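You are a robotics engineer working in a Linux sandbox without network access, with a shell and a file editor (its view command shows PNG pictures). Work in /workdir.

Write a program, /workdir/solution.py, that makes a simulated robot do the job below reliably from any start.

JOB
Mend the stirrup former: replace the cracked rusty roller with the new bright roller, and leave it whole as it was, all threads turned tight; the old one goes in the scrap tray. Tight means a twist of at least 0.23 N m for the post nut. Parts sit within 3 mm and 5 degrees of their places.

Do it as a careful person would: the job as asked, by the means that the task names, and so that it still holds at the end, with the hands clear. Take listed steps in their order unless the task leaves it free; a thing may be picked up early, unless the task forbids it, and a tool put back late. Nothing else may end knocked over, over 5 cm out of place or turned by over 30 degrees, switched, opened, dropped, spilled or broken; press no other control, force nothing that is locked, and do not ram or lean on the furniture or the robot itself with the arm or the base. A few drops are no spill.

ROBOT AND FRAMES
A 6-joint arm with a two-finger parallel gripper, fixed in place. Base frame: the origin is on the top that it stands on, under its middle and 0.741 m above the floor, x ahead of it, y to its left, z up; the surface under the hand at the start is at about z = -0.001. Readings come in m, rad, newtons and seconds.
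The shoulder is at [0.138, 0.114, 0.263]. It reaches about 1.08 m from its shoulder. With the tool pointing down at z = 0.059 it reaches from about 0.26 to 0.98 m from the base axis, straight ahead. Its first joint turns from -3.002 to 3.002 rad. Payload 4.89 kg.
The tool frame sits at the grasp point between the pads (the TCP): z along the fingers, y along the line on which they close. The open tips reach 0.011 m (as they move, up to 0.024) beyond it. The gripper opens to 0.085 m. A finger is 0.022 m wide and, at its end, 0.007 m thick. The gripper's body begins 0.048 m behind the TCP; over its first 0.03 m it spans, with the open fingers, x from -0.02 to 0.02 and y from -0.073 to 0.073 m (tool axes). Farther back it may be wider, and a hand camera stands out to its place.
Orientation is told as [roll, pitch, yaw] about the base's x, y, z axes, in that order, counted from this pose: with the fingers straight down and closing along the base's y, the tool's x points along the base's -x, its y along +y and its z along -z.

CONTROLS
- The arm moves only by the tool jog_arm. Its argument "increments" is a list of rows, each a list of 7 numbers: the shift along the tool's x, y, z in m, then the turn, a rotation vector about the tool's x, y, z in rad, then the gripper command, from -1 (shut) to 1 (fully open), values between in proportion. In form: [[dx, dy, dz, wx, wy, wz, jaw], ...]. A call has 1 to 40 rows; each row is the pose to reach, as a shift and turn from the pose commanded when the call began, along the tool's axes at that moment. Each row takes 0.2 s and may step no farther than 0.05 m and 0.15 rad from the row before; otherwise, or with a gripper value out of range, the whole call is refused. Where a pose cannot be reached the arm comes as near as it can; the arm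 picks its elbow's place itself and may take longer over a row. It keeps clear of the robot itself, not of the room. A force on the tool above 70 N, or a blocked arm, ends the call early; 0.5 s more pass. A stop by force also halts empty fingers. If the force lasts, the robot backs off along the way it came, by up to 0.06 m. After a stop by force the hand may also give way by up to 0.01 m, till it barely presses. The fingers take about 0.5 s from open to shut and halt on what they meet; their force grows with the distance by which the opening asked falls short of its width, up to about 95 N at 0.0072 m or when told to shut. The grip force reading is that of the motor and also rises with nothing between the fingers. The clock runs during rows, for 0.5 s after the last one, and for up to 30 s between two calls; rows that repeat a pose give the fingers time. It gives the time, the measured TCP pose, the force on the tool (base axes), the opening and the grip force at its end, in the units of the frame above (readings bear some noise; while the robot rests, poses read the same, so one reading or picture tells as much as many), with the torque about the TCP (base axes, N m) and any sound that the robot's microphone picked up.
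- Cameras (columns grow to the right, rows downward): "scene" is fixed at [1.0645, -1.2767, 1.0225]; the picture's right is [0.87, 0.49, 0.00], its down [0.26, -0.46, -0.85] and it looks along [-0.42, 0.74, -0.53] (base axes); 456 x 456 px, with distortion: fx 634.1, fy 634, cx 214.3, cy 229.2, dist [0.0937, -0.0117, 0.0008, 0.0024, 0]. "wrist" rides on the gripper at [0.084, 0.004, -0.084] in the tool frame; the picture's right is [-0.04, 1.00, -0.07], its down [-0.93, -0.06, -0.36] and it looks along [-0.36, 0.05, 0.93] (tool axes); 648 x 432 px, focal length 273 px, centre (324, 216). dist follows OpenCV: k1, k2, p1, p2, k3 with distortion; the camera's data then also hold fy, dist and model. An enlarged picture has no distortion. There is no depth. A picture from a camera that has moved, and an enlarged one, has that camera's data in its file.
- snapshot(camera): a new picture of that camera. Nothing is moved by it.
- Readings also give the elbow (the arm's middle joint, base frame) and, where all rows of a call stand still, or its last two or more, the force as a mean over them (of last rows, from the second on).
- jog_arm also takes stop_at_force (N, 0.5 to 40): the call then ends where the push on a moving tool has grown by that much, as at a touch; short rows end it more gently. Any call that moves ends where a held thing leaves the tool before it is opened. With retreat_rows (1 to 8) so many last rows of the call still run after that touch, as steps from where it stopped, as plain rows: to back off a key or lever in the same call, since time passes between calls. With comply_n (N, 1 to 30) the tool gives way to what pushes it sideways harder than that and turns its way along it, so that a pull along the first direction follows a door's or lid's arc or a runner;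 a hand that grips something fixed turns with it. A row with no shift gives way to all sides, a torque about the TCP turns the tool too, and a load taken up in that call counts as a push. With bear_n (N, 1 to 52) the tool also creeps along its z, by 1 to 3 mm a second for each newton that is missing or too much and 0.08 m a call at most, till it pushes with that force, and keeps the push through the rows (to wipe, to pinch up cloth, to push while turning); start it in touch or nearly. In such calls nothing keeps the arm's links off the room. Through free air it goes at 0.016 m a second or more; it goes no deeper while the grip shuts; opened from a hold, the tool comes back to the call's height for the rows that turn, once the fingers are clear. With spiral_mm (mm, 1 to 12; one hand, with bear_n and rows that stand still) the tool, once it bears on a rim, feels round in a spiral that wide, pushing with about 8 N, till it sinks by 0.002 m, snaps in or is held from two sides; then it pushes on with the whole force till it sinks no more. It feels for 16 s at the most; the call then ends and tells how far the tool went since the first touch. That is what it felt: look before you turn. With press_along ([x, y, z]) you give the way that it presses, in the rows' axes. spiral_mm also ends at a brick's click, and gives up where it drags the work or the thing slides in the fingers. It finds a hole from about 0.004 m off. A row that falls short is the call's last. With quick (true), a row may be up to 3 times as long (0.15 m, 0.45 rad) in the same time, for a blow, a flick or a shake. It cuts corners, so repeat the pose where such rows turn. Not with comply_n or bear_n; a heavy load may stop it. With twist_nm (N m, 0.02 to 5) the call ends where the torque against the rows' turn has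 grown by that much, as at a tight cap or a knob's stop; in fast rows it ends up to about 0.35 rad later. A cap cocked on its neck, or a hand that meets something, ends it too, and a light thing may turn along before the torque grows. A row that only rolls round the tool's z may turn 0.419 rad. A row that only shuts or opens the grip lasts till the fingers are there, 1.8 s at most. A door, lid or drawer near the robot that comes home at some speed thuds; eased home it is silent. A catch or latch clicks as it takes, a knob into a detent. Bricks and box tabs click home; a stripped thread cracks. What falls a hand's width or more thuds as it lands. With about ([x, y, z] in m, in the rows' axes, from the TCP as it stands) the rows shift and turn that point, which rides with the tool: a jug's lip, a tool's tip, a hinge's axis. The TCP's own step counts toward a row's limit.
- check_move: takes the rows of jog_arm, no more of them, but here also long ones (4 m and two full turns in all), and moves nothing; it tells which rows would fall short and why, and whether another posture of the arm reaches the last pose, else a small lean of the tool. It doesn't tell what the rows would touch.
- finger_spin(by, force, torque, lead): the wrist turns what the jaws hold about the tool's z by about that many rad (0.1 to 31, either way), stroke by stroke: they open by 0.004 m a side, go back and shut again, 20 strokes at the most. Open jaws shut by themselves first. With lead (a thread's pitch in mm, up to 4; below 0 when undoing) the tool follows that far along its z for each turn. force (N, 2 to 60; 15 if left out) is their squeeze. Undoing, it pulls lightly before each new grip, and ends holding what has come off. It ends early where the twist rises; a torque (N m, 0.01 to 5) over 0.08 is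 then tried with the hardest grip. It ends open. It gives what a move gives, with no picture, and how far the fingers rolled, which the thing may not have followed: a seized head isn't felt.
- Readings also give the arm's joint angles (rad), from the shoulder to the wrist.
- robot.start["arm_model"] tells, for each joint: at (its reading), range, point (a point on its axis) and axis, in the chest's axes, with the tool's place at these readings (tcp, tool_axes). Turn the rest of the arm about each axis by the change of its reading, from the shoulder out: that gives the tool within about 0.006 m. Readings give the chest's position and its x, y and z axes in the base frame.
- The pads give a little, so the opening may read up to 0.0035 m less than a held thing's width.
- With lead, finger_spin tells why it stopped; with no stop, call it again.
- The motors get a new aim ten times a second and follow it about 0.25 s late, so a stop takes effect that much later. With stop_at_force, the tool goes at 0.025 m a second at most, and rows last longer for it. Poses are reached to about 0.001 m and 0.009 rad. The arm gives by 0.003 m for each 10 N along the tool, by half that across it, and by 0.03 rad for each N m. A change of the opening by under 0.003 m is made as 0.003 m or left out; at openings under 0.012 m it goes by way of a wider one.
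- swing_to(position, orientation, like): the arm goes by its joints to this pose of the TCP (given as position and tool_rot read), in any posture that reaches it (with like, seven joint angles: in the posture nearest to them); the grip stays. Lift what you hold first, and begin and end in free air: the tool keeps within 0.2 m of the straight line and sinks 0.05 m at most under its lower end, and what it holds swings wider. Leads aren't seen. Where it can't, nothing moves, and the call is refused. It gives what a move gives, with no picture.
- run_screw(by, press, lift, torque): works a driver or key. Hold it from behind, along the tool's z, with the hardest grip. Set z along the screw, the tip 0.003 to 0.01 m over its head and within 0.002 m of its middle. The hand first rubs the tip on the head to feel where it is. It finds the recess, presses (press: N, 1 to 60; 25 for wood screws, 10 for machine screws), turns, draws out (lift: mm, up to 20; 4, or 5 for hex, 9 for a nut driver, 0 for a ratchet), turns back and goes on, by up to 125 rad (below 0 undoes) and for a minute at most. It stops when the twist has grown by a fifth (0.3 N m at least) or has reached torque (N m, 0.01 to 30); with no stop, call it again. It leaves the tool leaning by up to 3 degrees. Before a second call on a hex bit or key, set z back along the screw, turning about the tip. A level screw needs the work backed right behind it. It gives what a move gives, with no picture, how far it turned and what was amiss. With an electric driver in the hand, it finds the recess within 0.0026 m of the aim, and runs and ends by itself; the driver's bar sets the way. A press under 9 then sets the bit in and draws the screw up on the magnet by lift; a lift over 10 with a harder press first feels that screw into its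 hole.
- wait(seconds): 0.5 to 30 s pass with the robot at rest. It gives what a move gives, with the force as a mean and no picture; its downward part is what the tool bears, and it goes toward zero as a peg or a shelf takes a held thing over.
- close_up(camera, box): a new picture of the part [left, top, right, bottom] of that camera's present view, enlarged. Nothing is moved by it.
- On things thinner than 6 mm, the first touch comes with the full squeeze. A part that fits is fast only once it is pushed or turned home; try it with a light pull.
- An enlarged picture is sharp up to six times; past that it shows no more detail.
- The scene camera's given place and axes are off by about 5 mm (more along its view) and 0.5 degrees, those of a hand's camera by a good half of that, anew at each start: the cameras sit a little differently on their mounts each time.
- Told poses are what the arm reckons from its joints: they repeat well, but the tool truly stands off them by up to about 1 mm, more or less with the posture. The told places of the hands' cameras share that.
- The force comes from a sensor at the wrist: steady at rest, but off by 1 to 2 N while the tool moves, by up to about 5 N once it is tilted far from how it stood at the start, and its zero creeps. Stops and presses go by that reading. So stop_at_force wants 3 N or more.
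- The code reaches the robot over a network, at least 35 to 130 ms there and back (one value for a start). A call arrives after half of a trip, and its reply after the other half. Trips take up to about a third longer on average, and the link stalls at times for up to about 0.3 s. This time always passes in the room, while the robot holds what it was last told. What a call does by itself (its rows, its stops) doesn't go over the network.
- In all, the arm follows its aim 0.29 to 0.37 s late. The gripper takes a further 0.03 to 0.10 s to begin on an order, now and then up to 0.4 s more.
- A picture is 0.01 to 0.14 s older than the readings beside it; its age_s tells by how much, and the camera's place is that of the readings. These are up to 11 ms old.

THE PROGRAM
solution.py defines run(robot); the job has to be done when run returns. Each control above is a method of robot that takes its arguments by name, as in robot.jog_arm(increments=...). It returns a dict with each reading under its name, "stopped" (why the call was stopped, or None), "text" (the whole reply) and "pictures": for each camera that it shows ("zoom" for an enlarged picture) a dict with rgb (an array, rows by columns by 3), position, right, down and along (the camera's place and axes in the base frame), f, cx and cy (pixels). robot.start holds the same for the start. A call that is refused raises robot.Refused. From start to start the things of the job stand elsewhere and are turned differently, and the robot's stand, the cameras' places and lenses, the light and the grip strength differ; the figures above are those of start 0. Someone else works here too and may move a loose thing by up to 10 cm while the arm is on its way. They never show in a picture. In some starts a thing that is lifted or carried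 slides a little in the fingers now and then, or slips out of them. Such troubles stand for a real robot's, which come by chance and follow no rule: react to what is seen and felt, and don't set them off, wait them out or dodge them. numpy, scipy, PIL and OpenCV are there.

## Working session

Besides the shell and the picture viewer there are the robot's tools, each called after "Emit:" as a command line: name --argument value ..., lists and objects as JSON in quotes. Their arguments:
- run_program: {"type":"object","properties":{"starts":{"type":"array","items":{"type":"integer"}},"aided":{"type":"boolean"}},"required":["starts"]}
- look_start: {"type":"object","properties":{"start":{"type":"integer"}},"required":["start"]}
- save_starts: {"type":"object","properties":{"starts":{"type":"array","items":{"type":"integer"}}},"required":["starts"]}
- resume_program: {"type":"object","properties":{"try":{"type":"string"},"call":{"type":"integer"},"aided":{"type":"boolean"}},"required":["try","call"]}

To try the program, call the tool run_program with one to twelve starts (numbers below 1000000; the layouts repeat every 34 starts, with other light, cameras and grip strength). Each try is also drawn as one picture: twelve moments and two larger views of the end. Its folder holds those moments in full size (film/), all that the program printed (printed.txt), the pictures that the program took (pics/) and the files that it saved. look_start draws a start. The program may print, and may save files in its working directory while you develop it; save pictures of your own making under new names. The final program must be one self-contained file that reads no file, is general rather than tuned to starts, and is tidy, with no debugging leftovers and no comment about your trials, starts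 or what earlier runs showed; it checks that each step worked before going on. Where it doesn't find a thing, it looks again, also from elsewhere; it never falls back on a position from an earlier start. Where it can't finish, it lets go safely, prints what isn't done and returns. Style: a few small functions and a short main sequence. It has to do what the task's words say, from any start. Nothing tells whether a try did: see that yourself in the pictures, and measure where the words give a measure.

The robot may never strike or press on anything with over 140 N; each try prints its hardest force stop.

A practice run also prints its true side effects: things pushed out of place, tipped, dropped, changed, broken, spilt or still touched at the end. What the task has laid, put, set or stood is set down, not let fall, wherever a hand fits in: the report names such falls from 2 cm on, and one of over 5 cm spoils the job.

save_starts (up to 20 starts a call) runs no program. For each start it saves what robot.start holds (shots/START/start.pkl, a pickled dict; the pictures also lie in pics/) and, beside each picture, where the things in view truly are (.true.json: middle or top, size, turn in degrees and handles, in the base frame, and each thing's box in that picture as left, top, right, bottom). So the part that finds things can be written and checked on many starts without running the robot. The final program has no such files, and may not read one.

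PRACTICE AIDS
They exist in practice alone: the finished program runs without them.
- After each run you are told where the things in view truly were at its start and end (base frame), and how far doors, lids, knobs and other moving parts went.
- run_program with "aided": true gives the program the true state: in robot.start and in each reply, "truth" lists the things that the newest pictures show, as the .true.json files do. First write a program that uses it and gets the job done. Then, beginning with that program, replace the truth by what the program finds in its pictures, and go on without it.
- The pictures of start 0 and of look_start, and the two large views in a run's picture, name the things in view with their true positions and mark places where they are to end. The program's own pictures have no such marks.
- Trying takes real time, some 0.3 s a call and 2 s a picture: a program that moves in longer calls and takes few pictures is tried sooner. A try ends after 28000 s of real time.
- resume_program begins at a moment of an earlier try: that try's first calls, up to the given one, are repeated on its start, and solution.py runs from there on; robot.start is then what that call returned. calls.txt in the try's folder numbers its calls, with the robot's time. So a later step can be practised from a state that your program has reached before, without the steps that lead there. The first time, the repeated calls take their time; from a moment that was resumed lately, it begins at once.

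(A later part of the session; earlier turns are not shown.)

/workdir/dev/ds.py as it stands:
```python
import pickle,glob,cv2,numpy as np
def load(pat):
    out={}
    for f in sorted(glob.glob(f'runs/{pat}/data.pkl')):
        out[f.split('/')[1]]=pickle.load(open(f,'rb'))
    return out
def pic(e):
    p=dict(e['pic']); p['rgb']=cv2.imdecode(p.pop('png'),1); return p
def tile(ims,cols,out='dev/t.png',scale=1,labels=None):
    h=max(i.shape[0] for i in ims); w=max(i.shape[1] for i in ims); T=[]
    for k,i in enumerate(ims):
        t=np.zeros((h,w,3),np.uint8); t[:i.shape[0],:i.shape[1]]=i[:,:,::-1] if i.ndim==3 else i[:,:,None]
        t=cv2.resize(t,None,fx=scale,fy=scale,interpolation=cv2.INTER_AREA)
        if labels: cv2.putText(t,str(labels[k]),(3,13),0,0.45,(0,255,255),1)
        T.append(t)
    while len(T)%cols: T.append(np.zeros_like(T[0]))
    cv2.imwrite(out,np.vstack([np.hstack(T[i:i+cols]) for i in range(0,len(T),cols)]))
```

Emit:
run_program --starts '[259,241,244,245,251,254,257,258,263,264,266,268]'

```text
start 259: the program ran to its end; ended at 758 s after 287 calls; force stops 0; side effects: none; picture: runs/070_start259/film.png
truly, at the start (base frame, m): bright roller middle [0.363, -0.257, 0.007], turned 168.0 degrees; brass collar middle [0.401, -0.067, 0.051], turned -45.0 degrees; post nut middle [0.401, -0.067, 0.061], turned -45.0 degrees; cracked rusty roller middle [0.401, -0.067, 0.028], turned -45.0 degrees; mend tray top [0.58, -0.302, -0.005], turned -84.0 degrees
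truly, at the end (base frame, m): bright roller middle [0.401, -0.067, 0.028], turned 169.0 degrees; brass collar middle [0.401, -0.067, 0.051], turned -46.0 degrees; post nut middle [0.401, -0.067, 0.061], turned -73.0 degrees; cracked rusty roller middle [0.581, -0.301, 0.011], turned -45.0 degrees; mend tray top [0.58, -0.302, -0.005], turned -84.0 degrees; scrap tray middle [0.58, -0.302, 0.008], turned -84.0 degrees; combination spanner middle [0.654, -0.178, 0.009], turned -33.0 degrees
truly, parts that move: stirrup former lever turns from 0 (shut) to 100 (open) degrees: 0 at the start, 0 to 0 on the way, 0 at the end
The former is mended.

start 241: the program ran to its end; ended at 873 s after 351 calls; force stops 0; side effects: none; picture: runs/070_start241/film.png
truly, at the start (base frame, m): bright roller middle [0.428, -0.415, 0.011], turned -117.0 degrees; brass collar middle [0.362, -0.589, 0.055], turned 95.0 degrees; post nut middle [0.362, -0.589, 0.065], turned 95.0 degrees; cracked rusty roller middle [0.362, -0.589, 0.032], turned 95.0 degrees; mend tray top [0.42, -0.234, -0.001], turned 94.0 degrees; scrap tray middle [0.42, -0.234, 0.012], turned 94.0 degrees; combination spanner middle [0.255, -0.364, 0.013], turned 125.0 degrees
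truly, at the end (base frame, m): bright roller middle [0.362, -0.589, 0.032], turned -121.0 degrees; brass collar middle [0.362, -0.589, 0.055], turned 95.0 degrees; post nut middle [0.362, -0.589, 0.065], turned -64.0 degrees; cracked rusty roller middle [0.419, -0.234, 0.015], turned 95.0 degrees; mend tray top [0.42, -0.234, -0.001], turned 94.0 degrees; combination spanner middle [0.255, -0.363, 0.014], turned 126.0 degrees; leaflet middle [0.049, -0.455, 0.127], turned 98.0 degrees; scrap tray middle [0.42, -0.234, 0.012], turned 94.0 degrees
truly, parts that move: stirrup former lever turns from 0 (shut) to 100 (open) degrees: 0 at the start, 0 to 0 on the way, 0 at the end
Setback: the nut slipped out of the fingers.
The former is mended.

start 244: the program ran to its end; ended at 761 s after 312 calls; force stops 0; side effects: none; picture: runs/070_start244/film.png
truly, at the start (base frame, m): bright roller middle [0.276, -0.348, 0.008], turned 40.0 degrees; brass collar middle [0.314, -0.204, 0.052], turned -52.0 degrees; post nut middle [0.314, -0.204, 0.062], turned -52.0 degrees; cracked rusty roller middle [0.314, -0.204, 0.029], turned -52.0 degrees; mend tray top [0.472, -0.495, -0.004], turned -65.0 degrees; leaflet middle [0.593, -0.086, 0.125], turned -67.0 degrees; combination spanner middle [0.567, -0.377, 0.011], turned -42.0 degrees; scrap tray middle [0.472, -0.495, 0.009], turned -65.0 degrees; stirrup former lever middle [0.276, -0.118, 0.011], turned to 0.0 degrees (shut 0.0, open 100.0)
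truly, at the end (base frame, m): bright roller middle [0.314, -0.204, 0.029], turned 40.0 degrees; brass collar middle [0.314, -0.204, 0.052], turned -51.0 degrees; post nut middle [0.314, -0.204, 0.062], turned -73.0 degrees; cracked rusty roller middle [0.473, -0.494, 0.012], turned -52.0 degrees; mend tray top [0.472, -0.495, -0.004], turned -65.0 degrees; scrap tray middle [0.472, -0.495, 0.009], turned -65.0 degrees; combination spanner middle [0.567, -0.377, 0.011], turned -42.0 degrees
truly, parts that move: stirrup former lever turns from 0 (shut) to 100 (open) degrees: 0 at the start, 0 to 0 on the way, 0 at the end
Setback: the bright roller was not gripped.
The former is mended.

start 245: the program ran to its end; ended at 707 s after 273 calls; force stops 0; side effects: none; picture: runs/070_start245/film.png
truly, at the start (base frame, m): bright roller middle [0.504, -0.19, 0.009], turned 149.0 degrees; brass collar middle [0.421, -0.029, 0.054], turned -48.0 degrees; post nut middle [0.421, -0.029, 0.063], turned -48.0 degrees; cracked rusty roller middle [0.421, -0.029, 0.031], turned -48.0 degrees; mend tray top [0.609, -0.29, -0.003], turned -45.0 degrees; leaflet middle [0.793, -0.012, 0.126], turned -32.0 degrees; stirrup former lever middle [0.377, 0.054, 0.013], turned to 0.0 degrees (shut 0.0, open 100.0); combination spanner middle [0.647, -0.17, 0.012], turned -17.0 degrees; scrap tray middle [0.609, -0.29, 0.011], turned -45.0 degrees
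truly, at the end (base frame, m): bright roller middle [0.421, -0.029, 0.031], turned 151.0 degrees; brass collar middle [0.421, -0.029, 0.054], turned -43.0 degrees; post nut middle [0.421, -0.029, 0.064], turned -68.0 degrees; cracked rusty roller middle [0.611, -0.286, 0.013], turned -48.0 degrees; mend tray top [0.609, -0.29, -0.003], turned -45.0 degrees; scrap tray middle [0.609, -0.29, 0.011], turned -45.0 degrees; combination spanner middle [0.647, -0.17, 0.012], turned -17.0 degrees; leaflet middle [0.793, -0.012, 0.126], turned -32.0 degrees
truly, parts that move: stirrup former lever turns from 0 (shut) to 100 (open) degrees: 0 at the start, 0 to 0 on the way, 0 at the end
The former is mended.

start 251: the program ran to its end; ended at 936 s after 363 calls; force stops 0; side effects: none; picture: runs/070_start251/film.png
truly, at the start (base frame, m): bright roller middle [0.479, -0.299, 0.014], turned -25.0 degrees; brass collar middle [0.431, -0.053, 0.058], turned -45.0 degrees; post nut middle [0.431, -0.053, 0.068], turned -45.0 degrees; cracked rusty roller middle [0.431, -0.053, 0.036], turned -45.0 degrees; mend tray top [0.622, -0.33, 0.002], turned -84.0 degrees
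truly, at the end (base frame, m): bright roller middle [0.43, -0.053, 0.036], turned -23.0 degrees; brass collar middle [0.431, -0.053, 0.058], turned -60.0 degrees; post nut middle [0.431, -0.053, 0.068], turned -3.0 degrees; cracked rusty roller middle [0.622, -0.329, 0.018], turned -45.0 degrees; mend tray top [0.622, -0.33, 0.002], turned -84.0 degrees; combination spanner middle [0.684, -0.192, 0.017], turned -44.0 degrees; leaflet middle [0.767, 0.01, 0.131], turned -46.0 degrees; scrap tray middle [0.622, -0.33, 0.016], turned -84.0 degrees
truly, parts that move: stirrup former lever turns from 0 (shut) to 100 (open) degrees: 0 at the start, 0 to 0 on the way, 0 at the end
Setback: the bright roller is not in its place.
The former is mended.

start 254: the program ran to its end; ended at 864 s after 348 calls; force stops 0; side effects: none; picture: runs/070_start254/film.png
truly, at the start (base frame, m): bright roller middle [0.289, -0.169, 0.01], turned 81.0 degrees; brass collar middle [0.357, -0.025, 0.054], turned -48.0 degrees; post nut middle [0.357, -0.025, 0.064], turned -48.0 degrees; cracked rusty roller middle [0.357, -0.025, 0.032], turned -48.0 degrees; mend tray top [0.407, -0.257, -0.002], turned -21.0 degrees; combination spanner middle [0.605, -0.202, 0.013], turned -68.0 degrees; scrap tray middle [0.407, -0.257, 0.012], turned -21.0 degrees
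truly, at the end (base frame, m): bright roller middle [0.357, -0.025, 0.032], turned 110.0 degrees; brass collar middle [0.357, -0.025, 0.054], turned -48.0 degrees; post nut middle [0.357, -0.025, 0.064], turned -10.0 degrees; cracked rusty roller middle [0.41, -0.256, 0.014], turned -48.0 degrees; mend tray top [0.407, -0.257, -0.002], turned -21.0 degrees; combination spanner middle [0.605, -0.202, 0.013], turned -68.0 degrees; scrap tray middle [0.407, -0.257, 0.012], turned -21.0 degrees
truly, parts that move: stirrup former lever turns from 0 (shut) to 100 (open) degrees: 0 at the start, 0 to 0 on the way, 0 at the end
The former is mended.

start 257: the program ran to its end; ended at 795 s after 273 calls; force stops 0; side effects: none; picture: runs/070_start257/film.png
truly, at the start (base frame, m): bright roller middle [0.396, -0.304, 0.009], turned 51.0 degrees; brass collar middle [0.305, -0.117, 0.053], turned -44.0 degrees; post nut middle [0.305, -0.117, 0.063], turned -44.0 degrees; cracked rusty roller middle [0.305, -0.117, 0.031], turned -44.0 degrees; mend tray top [0.47, -0.424, -0.003], turned -20.0 degrees; leaflet middle [0.554, 0.007, 0.126], turned -43.0 degrees; combination spanner middle [0.563, -0.253, 0.012], turned -43.0 degrees; stirrup former lever middle [0.255, -0.038, 0.012], turned to 0.0 degrees (shut 0.0, open 100.0)
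truly, at the end (base frame, m): bright roller middle [0.305, -0.117, 0.031], turned 91.0 degrees; brass collar middle [0.306, -0.118, 0.053], turned -42.0 degrees; post nut middle [0.305, -0.117, 0.063], turned -128.0 degrees; cracked rusty roller middle [0.47, -0.422, 0.013], turned -84.0 degrees; mend tray top [0.47, -0.425, -0.003], turned -20.0 degrees; scrap tray middle [0.47, -0.425, 0.011], turned -20.0 degrees; combination spanner middle [0.563, -0.253, 0.012], turned -43.0 degrees
truly, parts that move: stirrup former lever turns from 0 (shut) to 100 (open) degrees: 0 at the start, 0 to 0 on the way, 0 at the end
The former is mended.

start 258: the program ran to its end; ended at 789 s after 296 calls; force stops 0; side effects: none; picture: runs/070_start258/film.png
truly, at the start (base frame, m): bright roller middle [0.413, -0.284, 0.016], turned 167.0 degrees; brass collar middle [0.306, -0.137, 0.06], turned -46.0 degrees; post nut middle [0.306, -0.137, 0.07], turned -46.0 degrees; cracked rusty roller middle [0.306, -0.137, 0.037], turned -46.0 degrees; mend tray top [0.518, -0.428, 0.004], turned -81.0 degrees; leaflet middle [0.602, -0.058, 0.132], turned -56.0 degrees; combination spanner middle [0.572, -0.284, 0.018], turned -58.0 degrees; scrap tray middle [0.518, -0.428, 0.017], turned -81.0 degrees; stirrup former lever middle [0.259, -0.056, 0.019], turned to 0.0 degrees (shut 0.0, open 100.0)
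truly, at the end (base frame, m): bright roller middle [0.306, -0.137, 0.037], turned -173.0 degrees; brass collar middle [0.306, -0.137, 0.06], turned -36.0 degrees; post nut middle [0.306, -0.137, 0.07], turned -69.0 degrees; cracked rusty roller middle [0.519, -0.427, 0.02], turned -76.0 degrees; mend tray top [0.518, -0.428, 0.004], turned -81.0 degrees; scrap tray middle [0.518, -0.428, 0.017], turned -81.0 degrees; combination spanner middle [0.572, -0.284, 0.018], turned -58.0 degrees; leaflet middle [0.602, -0.058, 0.132], turned -56.0 degrees
truly, parts that move: stirrup former lever turns from 0 (shut) to 100 (open) degrees: 0 at the start, 0 to 0 on the way, 0 at the end
Setback: the bright roller was not gripped.
The former is mended.

start 263: the program ran to its end; ended at 725 s after 273 calls; force stops 0; side effects: none; picture: runs/070_start263/film.png
truly, at the start (base frame, m): bright roller middle [0.42, -0.306, 0.008], turned -103.0 degrees; brass collar middle [0.416, -0.062, 0.052], turned -44.0 degrees; post nut middle [0.416, -0.062, 0.062], turned -44.0 degrees; cracked rusty roller middle [0.416, -0.062, 0.029], turned -44.0 degrees; mend tray top [0.613, -0.314, -0.004], turned -112.0 degrees; scrap tray middle [0.613, -0.314, 0.009], turned -112.0 degrees; stirrup former lever middle [0.367, 0.017, 0.011], turned to 0.0 degrees (shut 0.0, open 100.0)
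truly, at the end (base frame, m): bright roller middle [0.417, -0.062, 0.029], turned -103.0 degrees; brass collar middle [0.416, -0.063, 0.052], turned -45.0 degrees; post nut middle [0.416, -0.062, 0.062], turned -70.0 degrees; cracked rusty roller middle [0.613, -0.313, 0.012], turned -44.0 degrees; mend tray top [0.613, -0.314, -0.004], turned -112.0 degrees; scrap tray middle [0.613, -0.314, 0.009], turned -112.0 degrees; combination spanner middle [0.678, -0.17, 0.007], turned -16.0 degrees; leaflet middle [0.781, -0.043, 0.124], turned -30.0 degrees
truly, parts that move: stirrup former lever turns from 0 (shut) to 100 (open) degrees: 0 at the start, 0 to 0 on the way, 0 at the end
The former is mended.

start 264: the program ran to its end; ended at 911 s after 382 calls; force stops 0; side effects: none; picture: runs/070_start264/film.png
truly, at the start (base frame, m): bright roller middle [0.539, -0.002, 0.011], turned -105.0 degrees; brass collar middle [0.405, -0.063, 0.055], turned -47.0 degrees; post nut middle [0.405, -0.063, 0.065], turned -47.0 degrees; cracked rusty roller middle [0.405, -0.063, 0.032], turned -47.0 degrees; mend tray top [0.536, -0.363, -0.001], turned -33.0 degrees; combination spanner middle [0.622, -0.182, 0.014], turned -101.0 degrees; scrap tray middle [0.536, -0.363, 0.012], turned -33.0 degrees; leaflet middle [0.803, -0.007, 0.127], turned -46.0 degrees; stirrup former lever middle [0.359, 0.018, 0.014], turned to 0.0 degrees (shut 0.0, open 100.0)
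truly, at the end (base frame, m): bright roller middle [0.406, -0.064, 0.032], turned -105.0 degrees; brass collar middle [0.405, -0.064, 0.055], turned -47.0 degrees; post nut middle [0.405, -0.063, 0.065], turned -71.0 degrees; cracked rusty roller middle [0.536, -0.361, 0.015], turned -47.0 degrees; mend tray top [0.536, -0.363, -0.001], turned -33.0 degrees; scrap tray middle [0.536, -0.363, 0.012], turned -33.0 degrees; combination spanner middle [0.622, -0.182, 0.014], turned -101.0 degrees
truly, parts that move: stirrup former lever turns from 0 (shut) to 100 (open) degrees: 0 at the start, 0 to 0 on the way, 0 at the end
Setback: the bright roller slipped out of the fingers.
The former is mended.

start 266: the program ran to its end; ended at 770 s after 300 calls; force stops 0; side effects: none; picture: runs/070_start266/film.png
truly, at the start (base frame, m): bright roller middle [0.079, 0.674, 0.007], turned 117.0 degrees; brass collar middle [0.23, 0.605, 0.051], turned -135.0 degrees; post nut middle [0.23, 0.605, 0.061], turned -135.0 degrees; cracked rusty roller middle [0.23, 0.605, 0.029], turned -135.0 degrees; mend tray top [0.003, 0.594, -0.005], turned 144.0 degrees; scrap tray middle [0.003, 0.594, 0.009], turned 144.0 degrees
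truly, at the end (base frame, m): bright roller middle [0.23, 0.605, 0.029], turned 117.0 degrees; brass collar middle [0.229, 0.605, 0.051], turned -129.0 degrees; post nut middle [0.23, 0.605, 0.061], turned 53.0 degrees; cracked rusty roller middle [0.005, 0.592, 0.011], turned -131.0 degrees; mend tray top [0.003, 0.594, -0.005], turned 144.0 degrees; scrap tray middle [0.003, 0.594, 0.009], turned 144.0 degrees; combination spanner middle [0.088, 0.35, 0.01], turned -135.0 degrees; stirrup former lever middle [0.31, 0.653, 0.01], turned to 0.0 degrees (shut 0.0, open 100.0)
truly, parts that move: stirrup former lever turns from 0 (shut) to 100 (open) degrees: 0 at the start, 0 to 0 on the way, 0 at the end
The former is mended.

start 268: the program ran to its end; ended at 770 s after 302 calls; force stops 0; side effects: none; picture: runs/070_start268/film.png
truly, at the start (base frame, m): bright roller middle [0.576, -0.121, 0.014], turned 53.0 degrees; brass collar middle [0.45, 0.007, 0.059], turned -38.0 degrees; post nut middle [0.45, 0.007, 0.068], turned -38.0 degrees; cracked rusty roller middle [0.45, 0.007, 0.036], turned -38.0 degrees; mend tray top [0.612, -0.247, 0.002], turned 141.0 degrees; scrap tray middle [0.612, -0.247, 0.016], turned 141.0 degrees; stirrup former lever middle [0.392, 0.081, 0.018], turned to 0.0 degrees (shut 0.0, open 100.0); combination spanner middle [0.717, -0.126, 0.012], turned -68.0 degrees
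truly, at the end (base frame, m): bright roller middle [0.449, 0.006, 0.036], turned 53.0 degrees; brass collar middle [0.45, 0.007, 0.059], turned -38.0 degrees; post nut middle [0.45, 0.007, 0.069], turned -69.0 degrees; cracked rusty roller middle [0.612, -0.246, 0.018], turned -38.0 degrees; mend tray top [0.612, -0.247, 0.002], turned 141.0 degrees; scrap tray middle [0.612, -0.247, 0.016], turned 141.0 degrees; combination spanner middle [0.717, -0.126, 0.012], turned -68.0 degrees
truly, parts that move: stirrup former lever turns from 0 (shut) to 100 (open) degrees: 0 at the start, 0 to 0 on the way, 0 at the end
Setback: the collar was not gripped.
The former is mended.
```

```bash
cd /workdir && cat > /tmp/p.py <<'EOF'
import sys,glob,json; sys.path.insert(0,'dev')
from ds import *
def pics(r): return sorted(int(f.split('/')[-1][:3]) for f in glob.glob(f'runs/070_start{r}/pics/*_zoom.png'))
def im(r,n): return cv2.imread(f'runs/070_start{r}/pics/{n:03d}_zoom.png')[:,:,::-1]
def J(r,n): return json.load(open(f'runs/070_start{r}/pics/{n:03d}_zoom.json'))
sel=[(251,n) for n in pics(251)[-30:-20]]
for r in 244,258,268:
    P=pics(r); k=[i for i,n in enumerate(P) if n>100 and J(r,n)['position'][2]>0.38][0]
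    sel+=[(r,n) for n in P[k-3:k+2]]
tile([im(*s) for s in sel],5,labels=sel,scale=0.42)
EOF
python3 /tmp/p.py; cmp solution.py runs/070_start251/solution.py && echo same
```

```text
same
```

View /workdir/dev/t.png

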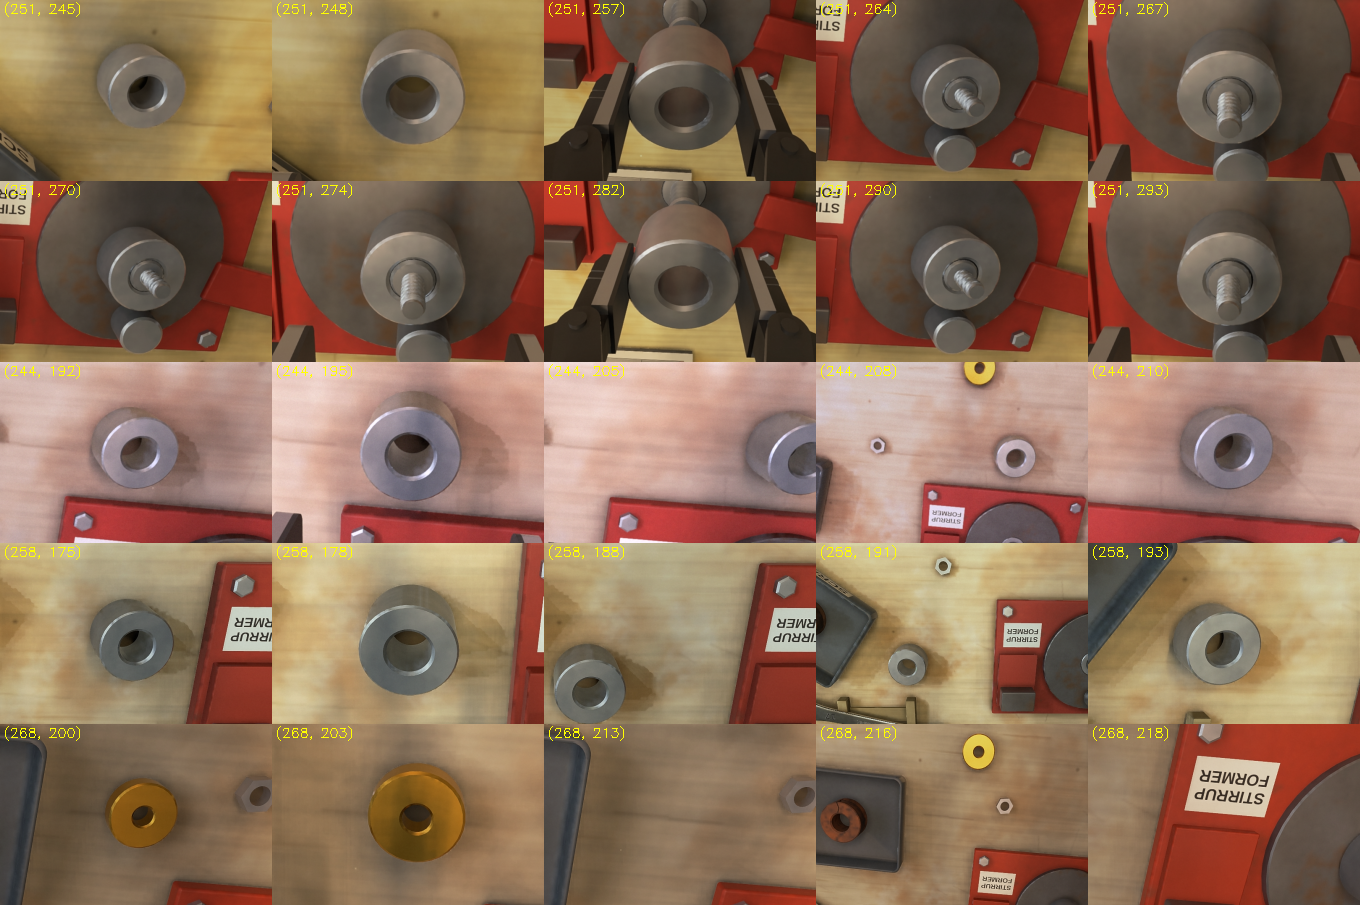

